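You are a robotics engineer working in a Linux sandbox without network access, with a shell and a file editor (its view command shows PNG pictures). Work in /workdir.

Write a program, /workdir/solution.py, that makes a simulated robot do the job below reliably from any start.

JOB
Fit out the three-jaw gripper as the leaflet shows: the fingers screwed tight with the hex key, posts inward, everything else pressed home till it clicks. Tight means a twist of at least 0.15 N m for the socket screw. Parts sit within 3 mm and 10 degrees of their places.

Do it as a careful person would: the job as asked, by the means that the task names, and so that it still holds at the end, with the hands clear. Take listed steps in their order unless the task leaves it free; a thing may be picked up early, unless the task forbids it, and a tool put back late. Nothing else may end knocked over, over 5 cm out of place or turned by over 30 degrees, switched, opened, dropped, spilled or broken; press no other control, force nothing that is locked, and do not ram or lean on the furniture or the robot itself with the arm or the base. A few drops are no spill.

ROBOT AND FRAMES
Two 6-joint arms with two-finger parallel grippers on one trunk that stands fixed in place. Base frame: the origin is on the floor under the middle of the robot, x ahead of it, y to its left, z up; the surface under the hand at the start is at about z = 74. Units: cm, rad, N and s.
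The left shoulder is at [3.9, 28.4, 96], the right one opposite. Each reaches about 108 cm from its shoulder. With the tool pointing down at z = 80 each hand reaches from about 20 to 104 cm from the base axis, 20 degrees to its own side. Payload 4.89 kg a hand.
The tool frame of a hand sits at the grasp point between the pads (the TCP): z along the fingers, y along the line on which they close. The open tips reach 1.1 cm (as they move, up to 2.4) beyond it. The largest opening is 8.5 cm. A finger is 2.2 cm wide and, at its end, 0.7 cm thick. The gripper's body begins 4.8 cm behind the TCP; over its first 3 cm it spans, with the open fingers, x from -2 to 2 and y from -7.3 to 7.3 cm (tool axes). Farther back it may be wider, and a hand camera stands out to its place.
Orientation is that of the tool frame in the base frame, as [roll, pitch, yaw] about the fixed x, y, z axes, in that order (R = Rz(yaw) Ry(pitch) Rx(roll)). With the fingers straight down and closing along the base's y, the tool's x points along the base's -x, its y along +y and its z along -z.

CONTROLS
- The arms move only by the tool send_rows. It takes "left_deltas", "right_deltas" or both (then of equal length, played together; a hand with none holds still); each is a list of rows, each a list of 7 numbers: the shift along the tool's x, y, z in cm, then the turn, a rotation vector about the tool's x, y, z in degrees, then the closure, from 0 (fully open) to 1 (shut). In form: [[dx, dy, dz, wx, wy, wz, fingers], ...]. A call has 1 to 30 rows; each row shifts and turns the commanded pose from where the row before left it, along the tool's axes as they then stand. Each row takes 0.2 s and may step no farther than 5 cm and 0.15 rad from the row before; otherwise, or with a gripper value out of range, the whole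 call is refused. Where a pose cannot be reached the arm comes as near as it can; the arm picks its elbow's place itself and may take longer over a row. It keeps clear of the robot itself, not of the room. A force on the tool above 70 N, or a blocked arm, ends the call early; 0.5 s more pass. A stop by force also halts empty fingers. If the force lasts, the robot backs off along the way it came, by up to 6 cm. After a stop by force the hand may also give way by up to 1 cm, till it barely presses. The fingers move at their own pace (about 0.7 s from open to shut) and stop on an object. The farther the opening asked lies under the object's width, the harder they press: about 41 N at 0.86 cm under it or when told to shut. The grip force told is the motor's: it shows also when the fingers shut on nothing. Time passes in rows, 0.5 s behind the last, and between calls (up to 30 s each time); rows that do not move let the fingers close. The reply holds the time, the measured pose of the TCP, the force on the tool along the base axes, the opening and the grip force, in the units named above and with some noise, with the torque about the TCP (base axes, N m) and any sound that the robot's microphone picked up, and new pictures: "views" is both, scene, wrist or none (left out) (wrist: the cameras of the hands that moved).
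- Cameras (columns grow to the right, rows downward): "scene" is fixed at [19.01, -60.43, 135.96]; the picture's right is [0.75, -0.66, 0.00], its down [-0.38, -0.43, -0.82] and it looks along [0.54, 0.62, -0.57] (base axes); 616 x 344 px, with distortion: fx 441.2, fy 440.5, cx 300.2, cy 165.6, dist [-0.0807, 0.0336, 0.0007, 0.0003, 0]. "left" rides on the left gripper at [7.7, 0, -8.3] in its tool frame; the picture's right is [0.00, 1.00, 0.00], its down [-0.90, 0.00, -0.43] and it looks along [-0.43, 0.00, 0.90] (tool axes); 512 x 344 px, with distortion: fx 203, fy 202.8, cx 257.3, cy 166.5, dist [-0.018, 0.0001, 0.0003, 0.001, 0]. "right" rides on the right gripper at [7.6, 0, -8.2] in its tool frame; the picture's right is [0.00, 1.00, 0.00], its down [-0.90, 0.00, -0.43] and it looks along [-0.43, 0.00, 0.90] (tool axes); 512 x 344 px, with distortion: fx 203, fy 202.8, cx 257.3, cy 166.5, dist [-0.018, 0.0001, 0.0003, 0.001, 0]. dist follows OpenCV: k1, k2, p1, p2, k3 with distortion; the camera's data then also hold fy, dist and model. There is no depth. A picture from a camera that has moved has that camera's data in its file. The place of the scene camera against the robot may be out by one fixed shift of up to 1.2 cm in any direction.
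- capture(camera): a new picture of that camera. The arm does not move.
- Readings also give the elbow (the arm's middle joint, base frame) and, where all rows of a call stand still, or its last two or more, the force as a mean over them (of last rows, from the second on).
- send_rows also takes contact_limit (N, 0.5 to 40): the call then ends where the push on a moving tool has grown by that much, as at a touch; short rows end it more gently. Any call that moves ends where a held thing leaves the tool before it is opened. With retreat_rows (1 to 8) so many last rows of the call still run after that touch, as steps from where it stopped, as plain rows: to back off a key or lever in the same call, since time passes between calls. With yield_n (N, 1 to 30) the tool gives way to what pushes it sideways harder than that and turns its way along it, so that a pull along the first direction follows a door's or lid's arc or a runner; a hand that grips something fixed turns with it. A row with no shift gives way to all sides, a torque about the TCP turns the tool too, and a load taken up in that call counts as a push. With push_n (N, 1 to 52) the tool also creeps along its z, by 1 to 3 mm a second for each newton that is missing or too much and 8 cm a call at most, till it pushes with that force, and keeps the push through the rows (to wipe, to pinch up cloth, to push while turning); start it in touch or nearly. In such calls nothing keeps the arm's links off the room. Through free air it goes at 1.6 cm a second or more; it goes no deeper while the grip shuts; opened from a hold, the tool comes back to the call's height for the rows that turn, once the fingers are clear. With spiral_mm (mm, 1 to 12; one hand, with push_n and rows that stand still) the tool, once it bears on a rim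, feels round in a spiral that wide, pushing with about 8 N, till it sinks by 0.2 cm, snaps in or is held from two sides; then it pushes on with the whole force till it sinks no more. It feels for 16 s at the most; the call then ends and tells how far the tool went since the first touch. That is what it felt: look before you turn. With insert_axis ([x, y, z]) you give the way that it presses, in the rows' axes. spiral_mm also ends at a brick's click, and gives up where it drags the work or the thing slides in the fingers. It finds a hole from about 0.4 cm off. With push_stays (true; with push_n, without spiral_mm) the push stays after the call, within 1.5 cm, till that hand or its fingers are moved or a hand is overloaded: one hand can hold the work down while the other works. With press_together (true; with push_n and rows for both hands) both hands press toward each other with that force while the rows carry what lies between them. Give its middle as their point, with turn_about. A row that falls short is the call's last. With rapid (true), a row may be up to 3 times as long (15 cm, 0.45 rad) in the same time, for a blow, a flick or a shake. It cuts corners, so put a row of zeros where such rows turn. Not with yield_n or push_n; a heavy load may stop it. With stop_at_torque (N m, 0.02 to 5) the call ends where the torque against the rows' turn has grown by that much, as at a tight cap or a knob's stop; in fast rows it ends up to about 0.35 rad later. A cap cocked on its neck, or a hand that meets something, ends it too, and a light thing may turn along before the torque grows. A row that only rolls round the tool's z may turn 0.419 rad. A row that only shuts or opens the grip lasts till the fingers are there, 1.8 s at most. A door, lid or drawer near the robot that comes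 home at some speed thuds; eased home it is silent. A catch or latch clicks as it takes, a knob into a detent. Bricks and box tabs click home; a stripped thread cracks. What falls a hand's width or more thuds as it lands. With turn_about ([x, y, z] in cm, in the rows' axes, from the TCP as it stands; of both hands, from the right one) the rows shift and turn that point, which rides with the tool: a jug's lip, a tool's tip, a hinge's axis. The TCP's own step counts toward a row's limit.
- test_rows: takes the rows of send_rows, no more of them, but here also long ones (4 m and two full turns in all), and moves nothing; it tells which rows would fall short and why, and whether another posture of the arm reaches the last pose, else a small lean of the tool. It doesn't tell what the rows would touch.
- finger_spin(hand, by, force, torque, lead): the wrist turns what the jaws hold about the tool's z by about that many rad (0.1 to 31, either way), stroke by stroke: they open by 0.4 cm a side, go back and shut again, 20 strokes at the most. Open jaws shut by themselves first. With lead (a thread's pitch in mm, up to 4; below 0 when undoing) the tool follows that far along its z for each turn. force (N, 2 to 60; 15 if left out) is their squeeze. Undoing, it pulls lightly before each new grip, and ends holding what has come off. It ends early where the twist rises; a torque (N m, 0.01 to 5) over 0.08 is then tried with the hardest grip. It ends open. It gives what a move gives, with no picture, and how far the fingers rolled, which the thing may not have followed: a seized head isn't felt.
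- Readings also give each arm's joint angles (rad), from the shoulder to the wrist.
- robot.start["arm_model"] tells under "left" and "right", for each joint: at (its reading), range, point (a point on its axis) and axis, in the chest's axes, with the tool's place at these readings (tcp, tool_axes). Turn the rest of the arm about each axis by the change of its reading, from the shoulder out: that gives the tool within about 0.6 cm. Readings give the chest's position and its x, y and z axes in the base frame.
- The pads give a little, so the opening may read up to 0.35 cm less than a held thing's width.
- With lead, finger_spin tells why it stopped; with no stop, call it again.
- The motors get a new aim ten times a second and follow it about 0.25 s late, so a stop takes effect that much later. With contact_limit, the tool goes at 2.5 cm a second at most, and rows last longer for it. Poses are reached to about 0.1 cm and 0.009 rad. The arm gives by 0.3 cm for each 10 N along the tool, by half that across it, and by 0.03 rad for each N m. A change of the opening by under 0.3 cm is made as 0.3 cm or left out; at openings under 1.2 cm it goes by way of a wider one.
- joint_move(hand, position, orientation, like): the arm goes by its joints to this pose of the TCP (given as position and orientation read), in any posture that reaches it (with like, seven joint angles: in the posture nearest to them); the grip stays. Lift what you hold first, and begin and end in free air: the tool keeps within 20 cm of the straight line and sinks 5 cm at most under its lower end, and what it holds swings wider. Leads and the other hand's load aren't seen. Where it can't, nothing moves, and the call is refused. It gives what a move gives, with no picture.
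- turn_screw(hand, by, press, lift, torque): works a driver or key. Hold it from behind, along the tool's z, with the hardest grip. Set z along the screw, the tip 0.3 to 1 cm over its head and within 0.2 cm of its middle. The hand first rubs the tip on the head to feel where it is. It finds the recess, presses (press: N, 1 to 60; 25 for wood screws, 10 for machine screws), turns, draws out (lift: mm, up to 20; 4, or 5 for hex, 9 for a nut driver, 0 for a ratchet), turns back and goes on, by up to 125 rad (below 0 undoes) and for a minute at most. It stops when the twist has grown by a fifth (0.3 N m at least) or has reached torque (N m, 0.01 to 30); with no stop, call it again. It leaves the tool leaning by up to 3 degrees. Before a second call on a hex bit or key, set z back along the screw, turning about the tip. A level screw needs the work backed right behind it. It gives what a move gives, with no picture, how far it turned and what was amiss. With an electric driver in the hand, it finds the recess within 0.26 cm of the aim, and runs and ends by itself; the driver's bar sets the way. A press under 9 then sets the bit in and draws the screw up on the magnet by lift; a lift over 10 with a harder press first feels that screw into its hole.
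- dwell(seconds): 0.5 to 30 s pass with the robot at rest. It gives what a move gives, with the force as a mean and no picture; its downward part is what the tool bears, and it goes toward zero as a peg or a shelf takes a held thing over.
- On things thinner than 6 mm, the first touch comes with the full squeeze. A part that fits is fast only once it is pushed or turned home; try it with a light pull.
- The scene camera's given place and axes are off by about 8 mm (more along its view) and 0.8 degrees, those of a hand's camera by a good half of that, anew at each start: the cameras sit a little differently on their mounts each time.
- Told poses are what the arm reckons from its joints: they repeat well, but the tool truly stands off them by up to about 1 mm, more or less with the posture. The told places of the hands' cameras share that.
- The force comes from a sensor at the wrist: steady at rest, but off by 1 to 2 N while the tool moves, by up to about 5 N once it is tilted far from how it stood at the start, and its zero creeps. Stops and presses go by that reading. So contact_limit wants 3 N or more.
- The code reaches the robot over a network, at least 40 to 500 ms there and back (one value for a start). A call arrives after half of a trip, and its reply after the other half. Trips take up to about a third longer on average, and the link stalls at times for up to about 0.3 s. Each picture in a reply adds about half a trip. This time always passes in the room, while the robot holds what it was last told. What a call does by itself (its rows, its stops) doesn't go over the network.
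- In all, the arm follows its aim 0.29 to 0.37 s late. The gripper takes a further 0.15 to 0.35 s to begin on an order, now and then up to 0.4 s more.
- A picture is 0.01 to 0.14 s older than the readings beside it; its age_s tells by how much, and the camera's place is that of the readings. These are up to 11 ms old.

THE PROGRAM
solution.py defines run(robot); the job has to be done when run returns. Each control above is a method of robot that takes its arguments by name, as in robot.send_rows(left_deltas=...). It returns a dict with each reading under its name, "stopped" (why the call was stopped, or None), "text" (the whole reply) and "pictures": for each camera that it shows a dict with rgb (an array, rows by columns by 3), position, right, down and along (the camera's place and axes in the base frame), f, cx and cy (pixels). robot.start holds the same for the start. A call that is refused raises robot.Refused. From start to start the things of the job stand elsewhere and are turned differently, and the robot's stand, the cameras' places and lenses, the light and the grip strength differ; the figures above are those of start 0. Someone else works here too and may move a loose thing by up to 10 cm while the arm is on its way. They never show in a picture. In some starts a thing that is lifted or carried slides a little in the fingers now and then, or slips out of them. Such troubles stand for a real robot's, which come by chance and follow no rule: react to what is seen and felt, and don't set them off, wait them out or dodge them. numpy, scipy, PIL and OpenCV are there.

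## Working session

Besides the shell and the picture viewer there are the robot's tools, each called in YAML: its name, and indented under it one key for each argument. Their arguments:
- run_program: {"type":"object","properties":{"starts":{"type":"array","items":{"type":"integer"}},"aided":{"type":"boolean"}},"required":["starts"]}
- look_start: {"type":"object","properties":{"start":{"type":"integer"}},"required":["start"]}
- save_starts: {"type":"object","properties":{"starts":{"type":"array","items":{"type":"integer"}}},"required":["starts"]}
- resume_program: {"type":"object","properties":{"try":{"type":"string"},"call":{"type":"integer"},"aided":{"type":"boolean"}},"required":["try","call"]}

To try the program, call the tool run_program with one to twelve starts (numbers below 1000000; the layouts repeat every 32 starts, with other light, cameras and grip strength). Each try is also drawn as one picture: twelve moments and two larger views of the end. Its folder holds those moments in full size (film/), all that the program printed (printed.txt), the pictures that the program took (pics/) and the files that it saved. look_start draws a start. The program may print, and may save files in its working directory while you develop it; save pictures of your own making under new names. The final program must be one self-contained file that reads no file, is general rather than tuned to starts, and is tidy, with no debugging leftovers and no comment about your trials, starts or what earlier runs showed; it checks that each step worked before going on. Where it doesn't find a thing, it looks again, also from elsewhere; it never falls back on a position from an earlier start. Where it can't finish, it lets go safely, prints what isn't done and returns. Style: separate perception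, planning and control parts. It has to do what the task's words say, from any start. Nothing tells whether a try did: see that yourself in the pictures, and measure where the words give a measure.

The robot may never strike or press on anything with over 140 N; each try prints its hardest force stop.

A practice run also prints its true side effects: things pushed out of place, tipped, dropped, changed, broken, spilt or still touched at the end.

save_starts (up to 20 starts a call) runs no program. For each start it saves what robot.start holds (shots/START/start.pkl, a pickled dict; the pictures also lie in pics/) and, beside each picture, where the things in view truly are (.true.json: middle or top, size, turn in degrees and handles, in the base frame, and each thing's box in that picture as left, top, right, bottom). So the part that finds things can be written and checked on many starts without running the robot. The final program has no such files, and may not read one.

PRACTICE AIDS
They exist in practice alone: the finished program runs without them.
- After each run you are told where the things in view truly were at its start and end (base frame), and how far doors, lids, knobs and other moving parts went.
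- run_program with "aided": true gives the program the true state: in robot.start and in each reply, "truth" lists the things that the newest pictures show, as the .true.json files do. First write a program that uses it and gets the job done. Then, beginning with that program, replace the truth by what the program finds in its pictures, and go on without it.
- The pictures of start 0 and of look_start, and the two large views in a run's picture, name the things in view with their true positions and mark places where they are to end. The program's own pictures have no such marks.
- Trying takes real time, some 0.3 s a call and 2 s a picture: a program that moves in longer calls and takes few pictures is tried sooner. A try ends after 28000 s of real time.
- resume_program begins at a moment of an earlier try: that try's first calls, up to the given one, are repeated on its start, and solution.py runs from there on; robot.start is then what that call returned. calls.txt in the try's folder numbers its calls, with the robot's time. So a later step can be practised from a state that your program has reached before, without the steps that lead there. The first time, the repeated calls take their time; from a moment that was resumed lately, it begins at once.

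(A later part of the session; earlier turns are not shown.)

```bash
cd /workdir && cat src/e_job.py
```

```text
# ======================================================================
# The job
# ======================================================================

TIGHT = 0.25            # N m, with a margin over the twist that is asked for
SCREW_TRAVEL = 0.8      # from where a screw rests to where it is home


class Job:
    """The leaflet's steps, each made of looking, planning, moving and checking."""

    def __init__(self, robot):
        self.robot, self.hands = robot, Hands(robot)
        self.bench = self.planner = self.key_grip = None
        self.troubles, self.upset = (Failed, robot.Refused), False
        self.held = {}      # hand: the kind of part in it, and that part's pose in the tool frame

    # ---- Looking

    def survey(self, hub, round_=0):
        """Both hands look over their halves of the table, from other places in each round."""
        stations = [((-14, 34, 0, -10), (5, 34, 0, 0), (5, 14, 0, 0), (-14, 14, 0, -10)),
                    ((-6, 30, 70, 0), (10, 32, 40, 0), (8, 20, 60, 0), (-12, 20, 60, 0))][round_ % 2]
        views = []
        for hand in SIDE:
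            self.hands.opening[hand] = FULL_GAP
        for x, y, yaw, pitch in stations:
            views += self.hands.look({hand: self.hands.way_to(hand, Pose(
                [max(hub[0] + x, 36), np.clip(hub[1] + side * y, -42, 40), 95], tool(side * yaw, pitch)))
                for hand, side in SIDE.items()})
        return views

    def circle(self, hand, hub, height):
        """One hand looks at the fixture from four sides."""
        self.make_way(hand)
        views = []
        for yaw in (90, 0, -90, -179):
            pose = Pose([*hub[:2], height], tool(yaw * SIDE[hand]))
            views += self.hands.look({hand: [pose] if views else self.hands.way_to(hand, pose)})
        return views

    def get_bearings(self):
        """Finds the fixture, fits both cameras to it, and finds the parts."""
        fixture, _ = find_fixture(self.hands.views())
        overview = self.survey(fixture.p)
        fixtures, views = {}, list(overview)
        for hand in SIDE:
            close = self.circle(hand, fixture.p, 86.5)
            fixtures[hand], share = calibrate(close + [v for v in overview[4:] if v.hand == hand], fixture)
            if share < 0.6:
                raise Failed("the gripper's body was not made out")
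            views += close
        self.bench = Bench(fixtures, overview)
        self.planner = Planner(self.bench, self.robot.start)
        if not self.take_stock(views):
            self.take_stock(views + self.survey(fixture.p, 1))

    def take_stock(self, views):
        """Finds the loose parts; tells whether all of them showed."""
        bench = self.bench
        wanted = {kind: len(places) - sum(p.kind is kind for p in bench.mounted) for kind, places in PLACES.items()}
        bench.parts = find_parts([Look(view, bench) for view in views], bench, {KEY: 1, **wanted})
        return len(bench.parts) > sum(wanted.values())

    def search(self):
        """Looks for all the loose parts anew, and from more places if some do not show."""
        hub = self.bench.frame.p
        views = self.survey(hub) + self.circle("left", hub, 90.5)
        if not self.take_stock(views):
            self.take_stock(views + self.survey(hub, 1))

    def sight(self, part, hand, pose):
        """Looks at a part from a pose and corrects its place; tells whether it was where it was thought to be."""
        bench, kind = self.bench, part.kind
        self.make_way(hand)
        look = Look(self.hands.look({hand: self.hands.way_to(hand, pose)})[0], bench)
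        for other in bench.parts:
            if other is not part:
                look.hide(other)
        earlier = part.looks if kind.lies and bench.near_fixture(part.pose.p, 1.5) else []
        found = fit_part(kind, part.pose.p, [look, *earlier], bench)
        if not found.plain:
            found = first(find_parts([look], bench, {kind: 1}))
        if found is None:
            bench.parts.remove(part)
            raise Failed(f"the {kind.name} is not where it was seen")
        for flip in (turn(X, 180),) if kind is PIN else (turn(UP, 180),) if kind is KEY else ():
            if np.trace(found.pose.R.T @ part.pose.R) < np.trace((found.pose.R @ flip).T @ part.pose.R):
                found.pose.R = found.pose.R @ flip
        same = is_near(found.pose, part.pose, 0.6, 360 if kind is PAD else 20)
        part.pose, part.quality, part.looks = found.pose, found.quality, found.looks
        return same

    # ---- Handling

    def make_way(self, hand):
        other = OTHER[hand]
        if not is_near(self.hands.aim[other], PARK[other], 1, 5):
            self.hands.travel(other, PARK[other])

    def grasp(self, part, plan):
        """Takes a part with the grip that a plan gives, after a close look; None if the plan gives none."""
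        for _ in range(3):
            grip = plan(part)
            if grip is None:
                return None
            self.hands.opening[grip.hand] = grip.opening
            if self.sight(part, grip.hand, grip.hover):
                break
        grip = plan(part)
        if grip is not None:
            self.close_on(grip)
        return grip

    def close_on(self, grip):
        """Goes down to a part, to the very table for a thin one, takes it and lifts it."""
        hands, hand, kind = self.hands, grip.hand, grip.part.kind
        self.make_way(hand)
        hands.opening[hand] = grip.opening
        hands.go({hand: hands.way_to(hand, grip.hover) + [grip.pose.ahead(-5)]})
        beyond = 0.25 if kind in (PIN, SCREW) else 0
        short = hands.touch(hand, grip.pose.ahead(beyond), 4, 0.35)
        if short > beyond + 0.3:
            hands.go({hand: [grip.hover]})
            raise Failed(f"something is in the way of the {kind.name}")
        if short:
            hands.back_off(hand, 0.08)
        gap = hands.set_gap(hand, 0)
        if not (abs(gap - grip.width) < 0.45 if grip.ready else gap > 0.4):
            hands.set_gap(hand, grip.opening)
            hands.go({hand: [grip.hover]})
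            raise Failed(f"the fingers did not close on the {kind.name}")
        self.bench.parts.remove(grip.part)
        self.held[hand] = kind, grip.held
        hands.headway[hand] = KEY_TRAVEL if kind is KEY else TRAVEL
        if kind is KEY:
            self.key_grip = grip
        hands.go({hand: [grip.pose.ahead(-1.5), grip.hover]}, step=2.5)
        self.check_hold(hand)

    def check_hold(self, hand):
        if not self.hands.holds(hand):
            raise Failed(f"the {self.held.pop(hand)[0].name} slipped from the fingers")

    def lay_down(self, hand):
        """Puts what a hand holds on open table."""
        hands, (kind, held) = self.hands, self.held[hand]
        gap = min(hands.gap(hand) + 1.2, FULL_GAP)
        pose = self.planner.lay_down_pose(hand, kind, held, gap)
        self.make_way(hand)
        hands.travel(hand, pose.shifted(2 * UP))
        hands.touch(hand, pose.shifted(-0.6 * UP), 4, 0.25)
        self.check_hold(hand)
        lying = hands.pose(hand) @ held
        hands.move({hand: [hands.aim[hand].shifted(0.05 * UP)]})
        hands.set_gap(hand, gap)
        del self.held[hand]
        hands.go({hand: [hands.aim[hand].shifted(8 * UP)]})
        yaw = heading(lying.R[:, 2 if kind.lies else 0])
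        self.bench.parts.append(Part(kind, resting(kind, self.bench, *lying.p[:2], yaw), 1.0))

    def relocate(self, part):
        grip = self.grasp(part, self.planner.any_grip)
        if grip is None:
            raise Failed(f"there is no room to grip the {part.kind.name}")
        self.lay_down(grip.hand)

    def hand_over(self, giver):
        """The other hand takes a lying part by its head, so that it points along the fingers."""
        hands, taker, (kind, held) = self.hands, OTHER[giver], self.held[giver]
        giving, taking = self.planner.meeting(giver, kind, held)
        width = 2 * kind.radius(kind.half_length)
        hands.opening[taker] = width + 1.8
        hands.go({giver: hands.way_to(giver, giving.ahead(-4)) + [giving]})
        self.check_hold(giver)
        hands.go({taker: [taking.ahead(-10), taking.ahead(-2.5)]})
        blocked = hands.touch(taker, taking, 5, 0.4) > 0.3
        if blocked or abs(hands.set_gap(taker, 0) - width) > 0.35:
            hands.set_gap(taker, width + 1.8)
            hands.go({taker: [taking.ahead(-10)]})
            raise Failed(f"the {kind.name} could not be handed over")
        hands.set_gap(giver, hands.gap(giver) + 1.6)
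        del self.held[giver]
        self.held[taker] = kind, held_by_head(kind)
        hands.go({giver: [giving.ahead(-4).shifted(taking.R[:, 2]), giving.ahead(-12), PARK[giver]]})
        self.check_hold(taker)
        return taker

    def fetch(self, kind, place):
        """Gets a part of this kind into a hand, ready to be mounted; tells which hand."""
        def plan(part):
            if kind is SCREW and self.bench.near_fixture(part.pose.p, 1):
                return None     # which end is the head does not show against the dark plate
            return first(self.planner.ready_grip(hand, part, place) for hand in self.planner.hands_for(part))

        for _ in range(4):
            parts = sorted((p for p in self.bench.parts if p.kind is kind), key=lambda p: -p.quality)
            if not parts:
                raise Failed(f"no {kind.name} is to be seen")
            part = first(filter(plan, parts))
            if part is None:
                self.relocate(first(filter(self.planner.any_grip, parts)) or parts[0])
            elif grip := self.grasp(part, plan):
                return self.hand_over(grip.hand) if kind.lies else grip.hand
        raise Failed(f"no good grip on a {kind.name} was found")

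    # ---- Mounting

    def insert(self, hand, place):
        """Sets the held part into its place, feeling for it if need be, and lets go; gives the tool's pose there."""
        hands, (kind, held) = self.hands, self.held[hand]
        gap = hands.gap(hand) + 1.2
        home = self.planner.mount_pose(hand, kind, held, place, gap)
        if home is None:
            raise Failed(f"there is no room to mount the {kind.name}")
        entry = 1.45 if kind is PIN else 1.25

        def height():
            return hands.pose(hand).p[2] - home.p[2]

        hands.travel(hand, home.shifted((entry + 1) * UP))
        self.check_hold(hand)
        hands.touch(hand, home.shifted(-0.3 * UP))
        if height() > 0.45:
            hands.push(hand, 8 if kind in (FINGER, SCREW) else 14, spiral_mm=4)
        if height() > entry - 0.35:
            hands.back_off(hand, 4)
            raise Failed(f"the {kind.name} did not go in")
        hands.set_gap(hand, gap)
        del self.held[hand]
        hands.back_off(hand, 4)
        return home

    def press_home(self, hand, kind, place, R):
        """Presses on a part's top with the shut fingers; tells how far it then stands proud."""
        hands = self.hands
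        top = self.bench.fixtures[hand] @ place @ vec(POST * (kind is FINGER), 0, kind.half_length + tip_reach(0))
        pose = Pose(top, R)
        hands.go({hand: [pose.at_height(max(hands.aim[hand].p[2], top[2] + 2)), pose.shifted(2 * UP)]})
        hands.set_gap(hand, 0)
        hands.touch(hand, pose.shifted(-0.7 * UP))
        for force in (6,) if kind in (FINGER, SCREW) else (20, 34, 44):
            clicks = hands.clicks
            if hands.pose(hand).p[2] > top[2] - 0.45:
                hands.push(hand, force)
            if hands.clicks > clicks:
                break
        proud = hands.pose(hand).p[2] - top[2]
        hands.back_off(hand, 4)
        return proud

    def pull_out(self, hand, kind, held, home):
        """Tries a part with a light pull; tells whether it came out, in which case the hand holds it."""
        hands, width = self.hands, 2 * kind.radius(kind.half_length - 0.2)
        hands.set_gap(hand, width + 1.2)
        hands.go({hand: [home.shifted(2.5 * UP)]})
        hands.touch(hand, home)
        if hands.set_gap(hand, 0) < 0.4:
            raise Failed(f"the {kind.name} is not in its place")
        if hands.touch(hand, hands.aim[hand].shifted(2 * UP), 10, 0.15) and hands.holds(hand):
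            hands.set_gap(hand, width + 1.2)
            hands.back_off(hand, 4)
            return False
        self.held[hand] = kind, held
        hands.back_off(hand, 3)
        self.check_hold(hand)
        return True

    def mount(self, kind, place):
        """Mounts one part. A pin clicks one way round only, so one that stays loose is turned over."""
        for _ in range(4):
            hand = self.fetch(kind, place)
            held, clicks = self.held[hand][1], self.hands.clicks
            home = self.insert(hand, place)
            proud = self.press_home(hand, kind, place, home.R)
            if proud < -0.45:
                raise Failed(f"the {kind.name} is not in its place")
            seated = abs(proud) < 0.3 if kind in (FINGER, SCREW) else self.hands.clicks > clicks
            if kind is PIN and proud < 0.25:
                held = held @ Pose(R=turn(X, 180))
            if seated or not self.pull_out(hand, kind, held, home.shifted(max(proud, 0) * UP)):
                self.bench.mounted.append(Part(kind, self.bench.frame @ place))
                return
            self.lay_down(hand)
        raise Failed(f"the {kind.name} does not go home")

    # ---- Screwing

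    def take_key(self, place):
        """Gets the key into a hand that can turn this screw; tells which hand."""
        if self.held and not self.planner.turns_screw(self.key_grip.hand, place):
            self.put_key_back()
        if not self.held:
            key = first(part for part in self.bench.parts if part.kind is KEY)
            if not (key and self.grasp(key, lambda part: self.planner.key_grip(part, place))):
                raise Failed("the key cannot be taken")
        return self.key_grip.hand

    def gauge_key(self, hand):
        """Where the key's tip now is in the tool frame: its reach by touching the table, the rest by sight."""
        hands, tip = self.hands, self.key_grip.held @ KEY_TIP
        pose = self.planner.gauge_pose(hand, tip[2])
        view = hands.look({hand: hands.way_to(hand, pose.shifted(3 * UP))})[0]
        self.check_hold(hand)
        if not hands.touch(hand, pose.shifted(-2 * UP), 4, 0.17):
            raise Failed("the key does not reach the table")
        tip[2] = hands.pose(hand).p[2] - TABLE + 0.05
        hands.back_off(hand, 3)
        seen = find_key_tip(view, tip[2])
        return tip if seen is None else seen

    def draw_tight(self, hand, tip, zero):
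        """Turns on in small steps until the screw holds the twist, then eases off; tells whether it did."""
        hands = self.hands
        for _ in range(10):
            hands.roll(hand, 3, tip, pace=1.5)
            if hands.twist(hand) - zero > TIGHT:
                hands.roll(hand, -6, tip, pace=2)
                return True
        return False

    def tighten(self, place):
        """Drives a screw home in strokes, lifting the key and going back by whole flats, and draws it tight."""
        hands, hand = self.hands, self.take_key(place)
        tip = self.gauge_key(hand)
        head = self.bench.fixtures[hand] @ place @ (UP * SCREW.half_length)
        farthest, end = free_yaw(hand, head) + vec(166, -142)
        yaw, heights = farthest, []

        def over(lift):
            return Pose(head + lift * UP, tool(yaw)) @ Pose(-tip)

        hands.travel(hand, over(0.8))
        zero = hands.twist(hand)
        for stroke in range(24):
            self.check_hold(hand)
            hands.touch(hand, over(min(heights, default=0) - 0.7), 4, 0.17)
            if stroke and stroke % 3 == 0 and min(heights[-3:]) > min(heights[:-3], default=0) - 0.12:
                hands.push(hand, 7, spiral_mm=3)
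                head[:2] = (hands.pose(hand) @ tip)[:2]
            stopped = hands.roll(hand, yaw - end, tip, push_n=4, stop_at_torque=0.1)
            heights.append((hands.pose(hand) @ tip - head)[2])
            if stopped and self.draw_tight(hand, tip, zero):
                hands.back_off(hand, 3)
                if heights[-1] > -SCREW_TRAVEL:
                    raise Failed("the screw binds before it is home")
                return
            hands.back_off(hand, 1.2)
            lean, yaw = lean_and_yaw(hand, hands.aim[hand])
            yaw = farthest - (farthest - yaw - 5) % 60
            hands.go({hand: [Pose(hands.aim[hand].p, turn(lean) @ tool(yaw)), over(heights[-1] + 1)]})
        raise Failed("the screw does not get tight")

    def put_key_back(self):
        """Stands the key in its holder, which is looked for first."""
        if not self.held:
            return
        hands, bench, grip = self.hands, self.bench, self.key_grip
        hand, key = grip.hand, grip.part
        tip = self.gauge_key(hand)
        look = Look(hands.look({hand: hands.way_to(hand, grip.pose @ Pose([-7, 0, -12]))})[0], bench)
        holder = first(find_parts([look], bench, {HOLDER: 1}))
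        if holder and 0.6 < norm((holder.pose.p - key.pose.p)[:2]) < 12:
            key.pose.p[:2] = holder.pose.p[:2]
        home = Pose(key.pose @ KEY_TIP, grip.pose.R) @ Pose(-tip)

        def height():
            return hands.pose(hand).p[2] - home.p[2]

        hands.travel(hand, home.shifted(5 * UP))
        self.check_hold(hand)
        hands.touch(hand, home.shifted(-0.2 * UP), 4, 0.25)
        if height() > 0.5:
            hands.push(hand, 6)
        if height() > 3.5:
            hands.push(hand, 8, spiral_mm=6)
        if height() > 1:
            raise Failed("the key did not go into its holder")
        hands.set_gap(hand, grip.opening)
        del self.held[hand]
        bench.parts.append(key)
        hands.back_off(hand, 8)

    # ---- The whole

    def clear_round_fixture(self):
        """Moves the parts away that would be out of reach once the earlier ones are mounted."""
        bench = self.bench
        for part in [p for p in bench.parts if clearance(TOWER, bench.frame.local(p.pose.p)) < 5]:
            if not self.planner.stays_in_reach(part):
                self.relocate(part)

    def park(self):
        for hand in SIDE:
            self.make_way(hand)

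    def recover(self):
        """Draws the hands back and puts down what they hold."""
        hands = self.hands
        for hand in SIDE:
            if not is_near(hands.aim[hand], PARK[hand], 1, 5):
                hands.back_off(hand, 3)
        for hand, (kind, _) in list(self.held.items()):
            if not hands.holds(hand):
                del self.held[hand]
            elif kind is KEY:
                self.put_key_back()
            else:
                self.lay_down(hand)

    def attempt(self, step, *arguments, tries=6):
        """Does a step; after a failure it tidies up, looks everything over and tries again."""
        for _ in range(tries):
            try:
                if self.upset:
                    self.recover()
                    if self.bench:
                        self.search()
                    self.upset = False
                step(*arguments)
                return True
            except self.troubles as trouble:
                print(f"Trouble: {trouble}")
                self.upset = True
        return False

    def let_go(self):
        """Leaves the work with empty hands; what cannot be put away is set down where it is."""
        hands = self.hands
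        with suppress(*self.troubles):
            self.recover()
        with suppress(*self.troubles):
            for hand in list(self.held):
                hands.touch(hand, hands.aim[hand].at_height(TABLE), 4, 0.4)
                hands.set_gap(hand, min(hands.gap(hand) + 1.5, FULL_GAP))
                hands.back_off(hand, 8)
            self.park()

    def steps(self):
        """What there is to do, in the leaflet's order; each as its name, a method and its arguments."""
        def mounting(*kinds):
            return [(f"mount {kind.name} {i + 1}", self.mount, kind, place)
                    for kind in kinds for i, place in enumerate(PLACES[kind])]

        return [*mounting(BLUE, RED, PUSHER, PIN, FINGER, SCREW),
                *((f"tighten screw {i + 1}", self.tighten, place) for i, place in enumerate(PLACES[SCREW])),
                ("put the key back", self.put_key_back), *mounting(PAD), ("draw the hands back", self.park)]

    def work(self):
        """Does the job as far as it can; gives the names of the steps that are left."""
        left = self.steps()
        if self.attempt(self.get_bearings, tries=3):
            self.attempt(self.clear_round_fixture, tries=3)
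            while left and self.attempt(*left[0][1:]):
                left.pop(0)
        if left:
            self.let_go()
        return [name for name, *_ in left]


def run(robot):
    left = Job(robot).work()
    print("Not done: " + ", ".join(left) if left else "The gripper is fitted out.")
```

```bash
cd /workdir && cat dev_src/x_rec.py dev_src/x_dev.py dev_src/x_all.py dev_src/x_state.py dev_src/x_key.py; cat lg.py summ.py dev.py; ls runs; ls runs/023_start6
```

```text
import pickle, time, traceback
LOG = open('log.txt', 'w')
def log(*a): LOG.write(' '.join(map(str, a)) + '\n'); LOG.flush()
class Recorder:
    def __init__(s, robot):
        s.r = robot; s.start = robot.start; s.Refused = robot.Refused; s.n = 0; s.tag = ''; s.file = open('data.pkl', 'wb'); s.npic = 0
        s.keep(robot.start); s.truth = robot.start.get('truth')
    def keep(s, r):
        if r.get('pictures'):
            pickle.dump((s.tag, s.n, r), s.file); s.file.flush(); s.npic += 1
            s.truth = r.get('truth')
    def __getattr__(s, name):
        def call(**kw):
            r = getattr(s.r, name)(**kw); s.n += 1
            hs = [h for h in SIDE if h + '_deltas' in kw or kw.get('hand') == h]
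            opt = {k: v for k, v in kw.items() if not k.endswith('_deltas') and v != 'none'}
            t = f"#{s.n} {name if name != 'send_rows' else ''} t={r.get('clock')} {opt}"
            for h in hs:
                if h + '_position' in r:
                    R = Rotation.from_euler('xyz', r[h + '_orientation']).as_matrix(); le, ya = lean_and_yaw(h, Pose(r[h + '_position'], R))
                    t += f" | {h[0]}[{len(kw.get(h + '_deltas', []))}] {r[h + '_position']} lean{np.round(le[:2], 1).tolist()} yaw{ya:.1f} F{r[h + '_wrist_force']} Tz{r[h + '_torque'][2]} g{r[h + '_finger_gap']}/{r[h + '_gripper_force']}"
            extra = [l[:230] for l in r.get('text', '').split('\n') if not l.startswith(('stops so far', 'clock', 'left', 'right', 'chest', 'picture')) and l.strip()]
            if r.get('pictures'): t += f' PIC{s.npic}'
            log(t, ('\n      >> ' + ' / '.join(extra)) if extra else '')
            s.keep(r)
            return r
        return call
NAME = {'key': KEY, 'blue': BLUE, 'red': RED, 'pusher': PUSHER, 'pad': PAD, 'finger': FINGER, 'pin': PIN, 'screw': SCREW}
def kind_of(t):
    w = t['name'].split(); return NAME.get(w[-1]) or (NAME.get(w[0]) if w[-1] == 'coupling' else None)
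def print(*a): log('PRINT', *a)
class Dev(Job):
    def true(s, kind, p):
        c = [t for t in s.robot.truth or [] if kind_of(t) is kind]
        return min(c, key=lambda t: norm(vec(*t['centre']) - p)) if c else None
    def tell(s, tag, kind, p):
        t = s.true(kind, p)
        log('TRUE', tag, kind.name, np.round(s.bench.frame.local(p), 1), *(('err', np.round(p - t['centre'], 2), 'yaw', t['yaw'], 'tilt', t['tilt']) if t else ('unseen',)))
    def sight(s, part, hand, pose):
        s.robot.tag = 'sight ' + part.kind.name
        same = super().sight(part, hand, pose); s.tell(f'sight same={same} q={part.quality:.2f} head={heading(part.axis):.0f}', part.kind, part.pose.p); return same
    def peek(s, hand, tag):
        s.robot.tag = tag; s.hands.reply = dict(s.hands.reply); s.robot.capture(camera=hand)
    def hand_over(s, giver):
        h = super().hand_over(giver); kind, held = s.held[h]; s.peek(h, 'in hand ' + kind.name); P = s.hands.pose(h); t = s.true(kind, P.p)
        log('HELD', kind.name, t and (np.round(P.local(vec(*t['centre'])) - held.p, 2), t['tilt'])); return h
    def press_home(s, hand, kind, place, R):
        proud = super().press_home(hand, kind, place, R); s.peek(hand, 'mounted ' + kind.name); s.tell(f'pressed proud={proud:.2f}', kind, (s.bench.frame @ place).p); return proud
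    def mount(s, kind, place):
        log('=====', kind.name); super().mount(kind, place)
    def take_stock(s, views):
        ok = super().take_stock(views); log('STOCK', ok, [(p.kind.name[:3], round(float(p.quality), 2)) for p in s.bench.parts]); return ok
    def search(s):
        s.robot.tag = 'search'; super().search()
    def get_bearings(s):
        s.robot.tag = 'bearings'; super().get_bearings()
        log('FRAME', {h: f.p.round(2) for h, f in s.bench.fixtures.items()})
        pickle.dump({h: (f.p, f.R, s.hands.mount[h].p, s.hands.mount[h].R, 1) for h, f in s.bench.fixtures.items()}, open('cal.pkl', 'wb'))
    def gauge_key(s, hand):
        s.robot.tag = 'gauge'; tip = super().gauge_key(hand); log('TIP', tip.round(2)); return tip
    def tighten(s, place):
        log('===== tighten'); super().tighten(place); s.peek(s.key_grip.hand, 'tight'); s.tell('tight', SCREW, (s.bench.frame @ place).p)
    def put_key_back(s):
        if not s.held: return
        log('===== key back'); super().put_key_back(); s.peek(s.key_grip.hand, 'back'); s.tell('back', KEY, s.key_grip.part.pose.p)
    def recover(s):
        log('===== recover'); super().recover()
def run(robot):
    robot = Recorder(robot); job = Dev(robot); t0 = time.time()
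    try: left = job.work(); log('LEFT', left); __builtins__['print']('left', len(left)) if isinstance(__builtins__, dict) else None
    except Exception: log(traceback.format_exc())
    finally: log('real', time.time() - t0, 'cpu', time.process_time())
STATE={'F': {'left': ([57.50457153455026, 2.02907621197812, 74.00086785598312], [[0.9999975326347238, -0.0022214239721909126, 0.0], [0.0022214239721909126, 0.9999975326347238, 0.0], [0.0, 0.0, 0.9999999999999999]]), 'right': ([57.583602447026315, 1.9738201564056665, 73.99705320706333], [[0.9999986506704255, 0.0016427590598017234, 0.0], [-0.0016427590598017234, 0.9999986506704255, 0.0], [0.0, 0.0, 1.0]])}, 'M': {'left': ([7.956285944259657, -0.005638227675620863, -8.517570326658262], [[0.0017039853718941146, -0.9019634940647856, -0.4318089297458957], [0.9999730099457398, -0.0015491371525361503, 0.007181890707884379], [-0.00714673449274105, -0.4318095130361606, 0.901936510314093]]), 'right': ([7.490351711039211, -0.5309604908149445, -8.482244347166395], [[0.004296897910375261, -0.9003989933685562, -0.435043893658144], [0.9999657924082688, 0.0007940975126917435, 0.00823306883510986], [-0.007067579617601284, -0.43506438851051804, 0.9003716050433388]])}, 'ends': [-26.5, 25.0, 60.0, -60.5], 'leaf': [([84.91257859316521, 2.352892217491263, 87.37157515320382], [[0.5650823826862922, 0.1714600736629057, -0.807021278478513], [-0.09834545802805729, 0.9851910693563511, 0.14045186985491032], [0.8191520442889917, 0.0, 0.5735764363510459]], [16.5, 21.5, 0.55]), ([85.14035554584964, 2.31325051315517, 74.29896053152322], [[0.9851910693563513, 0.1714600736629057, 0.0], [-0.1714600736629057, 0.9851910693563511, 0.0], [0.0, 0.0, 0.9999999999999999]], [10.1, 22.0, 0.3])], 'start': {'arm_model': {'left': {'at': [0.21258, 0.08081, 0.0, 1.77325, 1.85302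, 1.5708, 0.2131], 'range': [[-2.96706, 2.96706], [-1.65806, 1.95477], [0.0, 0.0], [0.03491, 2.86234], [-1.15192, 4.76475], [-2.96706, 2.96706], [-3.05433, 3.05433]], 'point': [[6.0, 42.0, 0.0], [3.09, 28.51, 0.0], [3.09, 28.51, 0.0], [9.21, 40.59, 42.36], [46.0, 32.65, 31.41], [43.32, 20.23, 31.41], [53.08, 18.12, 21.4]], 'axis': [[0.0, 0.0, -1.0], [0.211, 0.9775, 0.0], [0.0, 0.0, 0.0], [0.211, 0.9775, 0.0], [-0.211, -0.9775, 0.0], [0.9775, -0.211, -0.001], [0.0009, -0.0001, 1.0]], 'slides': [False, False, False, False, False, False, False], 'tcp': [53.07, 18.13, 7.19], 'tool_axes': [[-1.0, -0.0004, 0.0009], [-0.0004, 1.0, 0.0001], [-0.0009, 0.0001, -1.0]]}, 'right': {'at': [0.23544, 0.09547, 0.0, 1.72683, 1.82457, 1.57167, 0.23719], 'range': [[-2.96706, 2.96706], [-1.65806, 1.95477], [0.0, 0.0], [0.03491, 2.86234], [-1.15192, 4.76475], [-2.96706, 2.96706], [-3.05433, 3.05433]], 'point': [[6.0, -42.0, 0.0], [2.78, -28.58, 0.0], [2.78, -28.58, 0.0], [9.78, -40.37, 42.31], [46.7, -31.52, 32.55], [43.74, -19.17, 32.55], [53.48, -16.84, 22.58]], 'axis': [[0.0, 0.0, 1.0], [-0.2332, 0.9724, 0.0], [0.0, 0.0, 0.0], [-0.2332, 0.9724, 0.0], [0.2332, -0.9724, 0.0], [-0.9724, -0.2332, -0.0024], [0.0026, -0.0003, -1.0]], 'slides': [False, False, False, False, False, False, False], 'tcp': [53.52, -16.85, 8.37], 'tool_axes': [[-1.0, 0.0019, -0.0026], [0.0019, 1.0, -0.0003], [0.0026, -0.0003, -1.0]]}}, 'chest position': [0.0, 0.02, 95.99], 'chest axes': [[1.0, 0.0, 0.0], [0.0, 1.0, 0.0], [0.0, 0.0, 1.0]]}}
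def restore(job,mounted):
    B=Bench.__new__(Bench); A=np.array
    B.fixtures={h:Pose(p,A(R)) for h,(p,R) in STATE['F'].items()}; B.frame=Pose(np.mean([f.p for f in B.fixtures.values()],axis=0),B.fixtures['left'].R)
    B.front,B.back,B.left,B.right=STATE['ends']; B.leaflet=[Solid(Pose(p,A(R)),h) for p,R,h in STATE['leaf']]
    B.mounted=[Part(k,B.frame@pl) for k,pls in PLACES.items() for pl in pls][:mounted]; B.parts=[]
    for h,(p,R) in STATE['M'].items(): job.hands.mount[h].p,job.hands.mount[h].R=A(p),A(R)
    job.bench=B; job.planner=Planner(B,STATE['start'])
def run(robot):
    robot = Recorder(robot); job = Dev(robot); restore(job, 12); H = job.hands
    job.bench.parts = [Part(KEY, Pose([54.2, -37.5, 79.5], turn(UP, 34)), 0.5)]
    try:
        for place in PLACES[SCREW]: job.tighten(place)
        job.put_key_back()
    except Exception:
        log(traceback.format_exc())
import sys,re
# lg.py run start from to
d=f'runs/{sys.argv[1]}_start{sys.argv[2]}'; a,b=int(sys.argv[3]),int(sys.argv[4]); n=0; insearch=False
for l in open(d+'/log.txt').read().split('\n'):
    if l.startswith('#'): n=int(l.split()[0][1:])
    if not a<=n<=b: continue
    if 'force on the tool changed by as much' in l: print('     *contact', 'heard' in l and l.split('/')[0].strip() or ''); continue
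    if '>> taken' in l or ' capture ' in l: continue
    if "'views': 'wrist'" in l and l.count('|')==2: continue
    l=re.sub(r"'turn_about': \[[^]]*\]",'TA',l).replace("'contact_limit'",'CL').replace("'stop_at_torque'",'ST').replace("'views': 'wrist'",'V').replace('; the commanded pose is now the measured one','').replace(', ',',').replace('  t=',' t').replace('{} ','').replace("'",'')
    if l.startswith('STOCK'): l=l[:260]
    print(l[:230])
import sys,re,glob
# summ.py run-prefix : troubles per start
for d in sorted(glob.glob(f'runs/{sys.argv[1]}_*'),key=lambda d:int(d.split('start')[1])):
    L=open(d+'/log.txt').read().split('\n'); out=[]; step=''; n=''; pins=0
    for l in L:
        if l.startswith('#'): n=l.split()[0]
        elif l.startswith('====='):
            if 'recover' not in l: step=l[6:]
        elif l.startswith('PRINT') or 'Traceback' in l or 'Error' in l: out.append(f'{n} [{step}] {l[6:120]}')
        elif l.startswith('STOCK False'): out.append(f'{n} stock short')
        elif '>>' in l and re.search(r'thud|crack|leaves|left the|slid|70 N|above|blocked|knock',l): out.append(f'{n} [{step}] {l.strip()[:150]}')
    print('==',d,[l for l in L if l.startswith('real')])
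    for o in out: print('   ',o)
from core import *
import pickle,glob,os,time,sys
def records(d):
    f=open(d+'/data.pkl','rb'); o=[]
    while True:
        try: o.append(pickle.load(f))
        except EOFError: return o
def load(d,mount=None):
    mount=mount or {h:Pose(CAMERA_MOUNT.p,CAMERA_MOUNT.R) for h in SIDE}; V=[]
    for i,(tag,n,r) in enumerate(records(d)):
        for h in SIDE:
            if h in r['pictures'] and h+'_position' in r:
                P=Pose(r[h+'_position'],Rotation.from_euler('xyz',r[h+'_orientation']).as_matrix())
                v=View(r['pictures'][h],h,P,mount[h],float(np.clip(r[h+'_finger_gap'],0,8.5))); v.tag=tag; v.i=i; v.n=n; v.truth=r.get('truth'); v.told=r['pictures'][h]['position']
                o=OTHER[h]; v.other=Pose(r[o+'_position'],Rotation.from_euler('xyz',r[o+'_orientation']).as_matrix()); v.ogap=r[o+'_finger_gap']; V.append(v)
    return V,mount
def calibrated(d,again=False):
    V,mount=load(d); c=d+'/cal.pkl'
    if again or not os.path.exists(c):
        fx,sc=find_fixture([v for v in V if v.i==0]); F={}; OK={}
        for h in SIDE:
            F[h],OK[h]=calibrate([v for v in V if v.hand==h and (v.tag=='calib' or v.tag=='survey' and v.i in (3,4))],fx)
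        pickle.dump(({h:(F[h].p,F[h].R,mount[h].p,mount[h].R,OK[h]) for h in SIDE}),open(c,'wb'))
    C=pickle.load(open(c,'rb'))
    for h in SIDE: mount[h].p,mount[h].R=C[h][2:4]
    return V,{h:Pose(*C[h][:2]) for h in SIDE},mount,{h:C[h][4] for h in SIDE}
def truths(V):
    T=[]
    for v in V:
        for t in v.truth or []:
            if not any(u['name']==t['name'] and norm(vec(*u['centre'])-t['centre'])<0.5 for u in T): T.append(t)
    return T
DIRS=sorted(glob.glob('runs/01[56]_*'),key=lambda d:int(d.split('start')[1]))
def tile(ims,cols,out):
    H=max(i.shape[0] for i in ims);W=max(i.shape[1] for i in ims)
    ims=[cv2.copyMakeBorder(i,0,H-i.shape[0],0,W-i.shape[1],0) for i in ims]
    while len(ims)%cols: ims.append(np.zeros_like(ims[0]))
    cv2.imwrite(out,np.vstack([np.hstack(ims[i:i+cols]) for i in range(0,len(ims),cols)])[...,::-1])
def patch(v,P,r=30,s=3,text='',lines=(),img=None,gain=1):
    u=v.project(vec(*P)); im=np.clip((v.rgb if img is None else img)*gain,0,255).astype('u1')
    M=np.array([[-s,0,s*(u[0]+r)],[0,-s,s*(u[1]+r)]]); o=cv2.warpAffine(im,M,(int(2*r*s),int(2*r*s)),flags=cv2.INTER_CUBIC)
    for sol,col in lines:
        for so in sol:
            q=v.project(so.corners())@M[:,:2].T+M[:,2]
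            cv2.polylines(o,[cv2.convexHull(np.round(q*16).astype('i4'))],True,col,1,cv2.LINE_AA,4)
    cv2.putText(o,text,(2,11),0,0.4,(0,255,255),1); return o
002_start1
004_start0
005_start27
006_start27
007_start27
008_start27
009_start27
010_start27
011_start27
012_start27
013_start27
014_start27
015_start0
015_start4
015_start6
016_start10
016_start12
016_start15
016_start16
016_start18
016_start19
016_start20
016_start21
016_start29
016_start7
016_start8
016_start9
017_start2
018_start1
018_start13
018_start3
018_start5
019_start3
020_start3
021_start3
022_start3
023_start0
023_start12
023_start16
023_start18
023_start19
023_start2
023_start20
023_start4
023_start6
023_start7
023_start8
023_start9
cal.pkl
calls.txt
data.pkl
film
film.png
log.txt
pics
printed.txt
solution.py
```

```bash
cd /workdir && python3 summ.py 023; python3 lg.py 023 8 455 500
```

```text
== runs/023_start0 ['real 724.9716627597809 cpu 65.299224751']
    #57 [red coupling] >> stopped in row 4 (left hand): the held thing left the tool; the commanded pose is now the measured one
    #57 [red coupling] Trouble: a move was stopped (stopped in row 4 (left hand): the held thing left the tool; the commanded pose is now
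    #100 [pusher] >> heard: thud / stopped in row 5 (right hand): the held thing left the tool; the commanded pose is now the measured one
    #100 [pusher] Trouble: a move was stopped (stopped in row 5 (right hand): the held thing left the tool; the commanded pose is no
    #128 [pusher] >> heard: thud / stopped in row 5 (left hand): the held thing left the tool; the commanded pose is now the measured one
    #128 [pusher] Trouble: a move was stopped (stopped in row 5 (left hand): the held thing left the tool; the commanded pose is now
    #143 [pusher] >> stopped in row 4 (left hand): the held thing left the tool; the commanded pose is now the measured one
    #143 [pusher] Trouble: a move was stopped (stopped in row 4 (left hand): the held thing left the tool; the commanded pose is now
    #160 [pusher] Trouble: the fingers did not close on the pusher
    #177 [pusher] >> heard: thud / stopped in row 10 (left hand): the held thing left the tool; the commanded pose is now the measured one
    #177 [pusher] Trouble: a move was stopped (stopped in row 10 (left hand): the held thing left the tool; the commanded pose is no
    #204 [pusher] Trouble: the pusher did not go in
== runs/023_start2 ['real 1806.123779296875 cpu 34.365110515']
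    #32 [] Trouble: the fingers did not close on the pin
== runs/023_start4 ['real 1843.1570360660553 cpu 20.712016318']
== runs/023_start6 ['real 603.6397914886475 cpu 69.499462529']
    #68 [red coupling] >> stopped in row 2 (left hand): the held thing left the tool; the commanded pose is now the measured one
    #68 [red coupling] Trouble: a move was stopped (stopped in row 2 (left hand): the held thing left the tool; the commanded pose is now
    #84 [red coupling] Trouble: the fingers did not close on the red coupling
    #100 [red coupling] Trouble: the fingers did not close on the red coupling
    #114 [red coupling] >> stopped in row 1 (left hand): the held thing left the tool; the commanded pose is now the measured one
    #117 [red coupling] Trouble: the fingers did not close on the red coupling
    #131 [red coupling] >> stopped in row 1 (left hand): the force on the tool passed its limit at 70 N (the readings are from after the stop); the commanded pose is now the 
    #134 [red coupling] Trouble: the fingers did not close on the red coupling
    #150 [red coupling] Trouble: the fingers did not close on the red coupling
== runs/023_start7 ['real 2790.4108986854553 cpu 54.859274139']
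    #28 [blue coupling] >> stopped in row 4 (right hand): the held thing left the tool; the commanded pose is now the measured one
    #28 [blue coupling] Trouble: a move was stopped (stopped in row 4 (right hand): the held thing left the tool; the commanded pose is no
    #295 [screw] >> heard: thud / stopped in row 24 (right hand): the held thing left the tool; the commanded pose is now the measured one
    #295 [screw] Trouble: a move was stopped (stopped in row 24 (right hand): the held thing left the tool; the commanded pose is n
    #312 [screw] >> stopped in row 4 (right hand): the held thing left the tool; the commanded pose is now the measured one
    #312 [screw] Trouble: a move was stopped (stopped in row 4 (right hand): the held thing left the tool; the commanded pose is no
    #376 [screw] >> heard: thud / stopped in row 13 (right hand): the held thing left the tool; the commanded pose is now the measured one
    #376 [screw] Trouble: a move was stopped (stopped in row 13 (right hand): the held thing left the tool; the commanded pose is n
    #458 [tighten] Trouble: the screw binds before it is home
    #467 [key back] Trouble: the key did not go into its holder
    #550 [tighten] Trouble: the screw binds before it is home
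    #636 [tighten] Trouble: the screw binds before it is home
== runs/023_start8 ['real 2449.640477180481 cpu 41.649963576']
    #261 [pin] Trouble: the fingers did not close on the pin
    #306 [finger] >> heard: thud / stopped in row 7 (right hand): the held thing left the tool; the commanded pose is now the measured one
    #306 [finger] Trouble: a move was stopped (stopped in row 7 (right hand): the held thing left the tool; the commanded pose is no
    #482 [tighten] Trouble: the screw binds before it is home
== runs/023_start9 ['real 758.2219896316528 cpu 81.10667451']
    #15 [] Trouble: the screw is not where it was seen
    #27 [] Trouble: the screw is not where it was seen
    #39 [] Trouble: the screw is not where it was seen
    #116 [pusher] >> heard: thud / stopped in row 7 (right hand): the held thing left the tool; the commanded pose is now the measured one
    #116 [pusher] Trouble: a move was stopped (stopped in row 7 (right hand): the held thing left the tool; the commanded pose is no
    #134 [pusher] Trouble: the fingers did not close on the pusher
    #152 [pusher] Trouble: the fingers did not close on the pusher
    #170 [pusher] Trouble: the fingers did not close on the pusher
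    #187 [pusher] Trouble: the fingers did not close on the pusher
    #204 [pusher] Trouble: the fingers did not close on the pusher
== runs/023_start12 ['real 1789.7746601104736 cpu 27.141676605']
== runs/023_start16 ['real 2014.8798372745514 cpu 59.858921815']
    #305 [screw] >> stopped in row 4 (right hand): the held thing left the tool; the commanded pose is now the measured one
    #305 [screw] Trouble: a move was stopped (stopped in row 4 (right hand): the held thing left the tool; the commanded pose is no
    #322 [screw] Trouble: the screw slipped from the fingers
    #323 [screw] >> stopped in row 1 (left hand): the held thing left the tool; the commanded pose is now the measured one
    #441 [tighten] Trouble: the screw binds before it is home
    #523 [tighten] Trouble: the screw binds before it is home
    #531 [key back] Trouble: the key did not go into its holder
    #539 [key back] Trouble: the key did not go into its holder
    #544 [key back] >> heard: thud, thud / stopped in row 9 (right hand): the held thing left the tool; the commanded pose is now the measured one
    #544 [key back] Trouble: a move was stopped (stopped in row 9 (right hand): the held thing left the tool; the commanded pose is no
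    #554 stock short
    #559 stock short
    #559 [tighten] Trouble: the key cannot be taken
    #570 stock short
    #575 stock short
    #575 [tighten] Trouble: the key cannot be taken
== runs/023_start18 ['real 1798.4557144641876 cpu 26.723000221']
== runs/023_start19 ['real 2015.7402698993683 cpu 24.610026148']
== runs/023_start20 ['real 1859.4590482711792 cpu 29.194057102']
    #56 [red coupling] Trouble: the fingers did not close on the red coupling
#455 t1202.9 {TA,push_n: 4,ST: 0.1} | r[26] [63.57,-2.93,93.02] lean[0.0,-0.2] yaw-119.0 F[0.8,-0.2,2.1] Tz0.02 g2.0/33.6 
#456 t1204.1 | r[1] [63.45,-2.89,94.05] lean[-0.0,-0.1] yaw-118.6 F[0.6,-0.5,-1.2] Tz0.0 g2.0/33.8 
#457 t1208.0 | r[15] [63.59,-2.86,94.06] lean[-0.2,0.1] yaw186.2 F[0.3,-0.2,-1.0] Tz0.01 g2.0/34.0 
#458 t1210.8 {CL: 4} | r[11] [63.62,-2.9,93.05] lean[-0.2,-0.0] yaw186.1 F[0.5,0.3,0.8] Tz0.01 g2.0/34.0 
     *contact 
#459 t1217.0 {TA,push_n: 4,ST: 0.1} | r[26] [63.58,-2.97,92.95] lean[0.1,-0.1] yaw-119.0 F[2.9,-0.1,2.1] Tz0.02 g2.0/33.7 
#460 t1218.1 | r[1] [63.56,-2.86,93.99] lean[-0.2,0.3] yaw-118.8 F[0.5,-0.5,-0.5] Tz-0.01 g2.0/34.0 
#461 t1222.0 | r[15] [63.63,-2.89,93.96] lean[0.3,-0.1] yaw186.0 F[1.1,0.7,0.6] Tz0.01 g2.0/33.9 
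#462 t1223.5 {CL: 4} | r[11] [63.64,-2.9,93.96] lean[0.3,-0.1] yaw185.9 F[1.5,0.5,0.9] Tz0.0 g2.0/33.7 
     *contact 
#463 t1229.6 {TA,push_n: 4,ST: 0.1} | r[26] [63.5,-2.95,93.41] lean[-0.4,-0.3] yaw-119.1 F[-0.4,-3.3,2.0] Tz0.02 g2.0/33.9 
#464 t1230.8 | r[1] [63.62,-2.84,94.53] lean[0.1,0.0] yaw-119.2 F[0.5,0.3,-1.0] Tz-0.01 g2.0/34.2 
#465 t1234.7 | r[15] [63.53,-2.86,94.33] lean[0.2,-0.3] yaw186.0 F[0.6,-0.3,0.0] Tz0.01 g2.0/33.9 
#466 t1236.2 {CL: 4} | r[13] [63.54,-2.87,94.33] lean[0.4,-0.3] yaw185.9 F[1.0,-0.3,0.6] Tz0.0 g2.0/34.0 
     *contact 
#467 t1242.3 {TA,push_n: 4,ST: 0.1} | r[26] [63.45,-2.98,93.78] lean[-0.5,-0.4] yaw-119.2 F[0.9,-2.2,4.1] Tz0.01 g2.0/33.9 
#468 t1243.4 | r[1] [63.49,-2.87,94.87] lean[0.0,0.1] yaw-118.8 F[0.4,0.4,-0.4] Tz0.0 g2.0/33.5 
#469 t1247.6 | r[15] [63.72,-2.9,94.73] lean[0.1,-0.2] yaw186.2 F[0.6,0.5,-0.5] Tz0.01 g2.0/34.3 
#470 t1249.6 {CL: 4} | r[15] [63.68,-2.89,94.23] lean[0.1,-0.2] yaw186.3 F[1.3,-0.3,0.6] Tz0.01 g2.0/34.0 
     *contact 
#471 t1267.1 {push_n: 7,spiral_mm: 3} | r[4] [63.29,-2.99,93.67] lean[0.2,-0.4] yaw185.7 F[-2.9,0.5,4.7] Tz-0.01 g2.0/33.5 
      >> the right tool went since the first touch: [-0.42,-0.09,-0.56]
#472 t1273.2 {TA,push_n: 4,ST: 0.1} | r[26] [63.36,-3.14,93.57] lean[0.1,-0.9] yaw-119.2 F[1.1,-1.0,2.8] Tz0.02 g2.0/34.0 
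#473 t1274.3 | r[1] [63.25,-3.01,94.6] lean[0.2,-0.8] yaw-119.3 F[0.6,-0.2,-1.1] Tz0.0 g2.0/34.3 
#474 t1278.3 | r[15] [63.37,-3.0,94.6] lean[0.2,0.2] yaw185.9 F[1.0,0.2,-0.4] Tz0.01 g2.0/33.6 
#475 t1280.9 {CL: 4} | r[14] [63.42,-2.99,93.59] lean[0.1,0.0] yaw186.0 F[0.8,-0.6,0.3] Tz0.01 g2.0/33.5 
     *contact 
#476 t1285.5 {TA,push_n: 4,ST: 0.1} | r[26] [63.35,-3.06,93.5] lean[0.6,-0.7] yaw-8.3 F[1.4,0.7,1.3] Tz0.0 g2.0/34.2 
      >> stopped in row 19 (right hand): the torque grew by the amount asked
#477 t1286.9 {TA} | r[2] [63.35,-3.06,93.5] lean[0.6,-0.6] yaw-11.3 F[0.8,-0.2,-0.7] Tz-0.01 g2.0/33.8 
#478 t1288.2 {TA} | r[2] [63.35,-3.06,93.5] lean[0.6,-0.7] yaw-14.1 F[0.0,0.7,-0.5] Tz0.0 g2.0/34.0 
#479 t1289.5 {TA} | r[2] [63.35,-3.05,93.5] lean[0.6,-0.7] yaw-17.2 F[0.2,-0.5,-0.4] Tz0.02 g2.0/33.8 
#480 t1290.9 {TA} | r[2] [63.39,-3.03,93.5] lean[0.5,-0.5] yaw-19.9 F[2.0,0.9,0.2] Tz0.29 g2.0/33.9 
#481 t1292.5 {TA} | r[3] [63.3,-3.01,93.5] lean[0.4,-0.9] yaw-14.3 F[0.1,0.2,0.2] Tz0.0 g2.0/33.7 
#482 t1293.8 | r[2] [63.28,-3.13,96.49] lean[0.4,-0.9] yaw-14.3 F[0.1,0.3,-1.1] Tz0.0 g2.0/34.3 
PRINT Trouble: the screw binds before it is home
===== recover
#483 t1295.2 | r[2] [63.2,-3.1,99.51] lean[0.4,-0.9] yaw-14.3 F[0.2,-0.6,-1.3] Tz-0.01 g2.0/33.8 
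===== key back
#484 t1298.5 {V} | r[12] [39.52,-13.6,86.71] lean[0.4,0.0] yaw22.5 F[-0.1,0.4,-1.6] Tz0.0 g2.0/33.4 PIC79 
#485 t1302.4 {CL: 4} | r[30] [39.54,-13.57,84.59] lean[0.4,0.0] yaw22.4 F[1.0,0.1,0.0] Tz0.02 g2.0/33.4 
     *contact 
#486 t1303.6 | r[2] [39.52,-13.58,87.55] lean[0.3,0.1] yaw22.4 F[-0.1,0.0,-1.3] Tz0.0 g2.0/33.5 
TIP [-0.1   0.02 10.64]
#487 t1306.9 {V} | r[12] [62.45,-25.31,96.11] lean[0.0,-0.1] yaw-1.6 F[0.5,0.3,-0.4] Tz0.01 g2.0/33.3 PIC80 
#488 t1309.6 | r[5] [55.34,-25.14,90.14] lean[0.2,0.1] yaw-1.5 F[-0.2,-0.6,-0.3] Tz0.02 g2.0/33.9 
#489 t1314.9 {CL: 4} | r[21] [55.44,-25.13,85.09] lean[0.2,0.1] yaw-1.6 F[0.3,0.7,-0.5] Tz0.02 g2.0/33.9 
     *contact 
#490 t1316.6 | r[1] [55.36,-25.12,85.09] lean[0.2,0.1] yaw-1.6 F[0.0,0.0,-0.4] Tz0.02 g3.48/0.0 
#491 t1318.7 | r[6] [55.41,-25.14,93.05] lean[0.2,0.1] yaw-1.6 F[0.3,0.2,-0.2] Tz0.0 g3.48/0.1 
TRUE back key [ -2.  -22.1   5.5] err [-0.01 -0.04  0.  ] yaw -1.0 tilt 0
#497 t1333.9 | r[9] [47.95,-46.04,101.94] lean[0.1,0.2] yaw0.1 F[0.0,0.4,-0.5] Tz0.01 g8.51/0.1 
#498 t1338.0 {V} | l[16] [57.61,-2.95,90.54] lean[-0.1,0.2] yaw90.3 F[0.1,0.2,-0.6] Tz-0.01 g8.51/0.0 PIC86 
#499 t1340.5 {V} | l[7] [57.6,-2.94,90.45] lean[0.1,0.1] yaw0.2 F[0.1,-0.3,-0.8] Tz-0.02 g8.51/0.1 PIC87 
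#500 t1343.0 {V} | l[7] [57.5,-3.02,90.56] lean[0.0,-0.0] yaw-89.6 F[0.2,0.4,-1.0] Tz-0.02 g8.51/0.0 PIC88 
```

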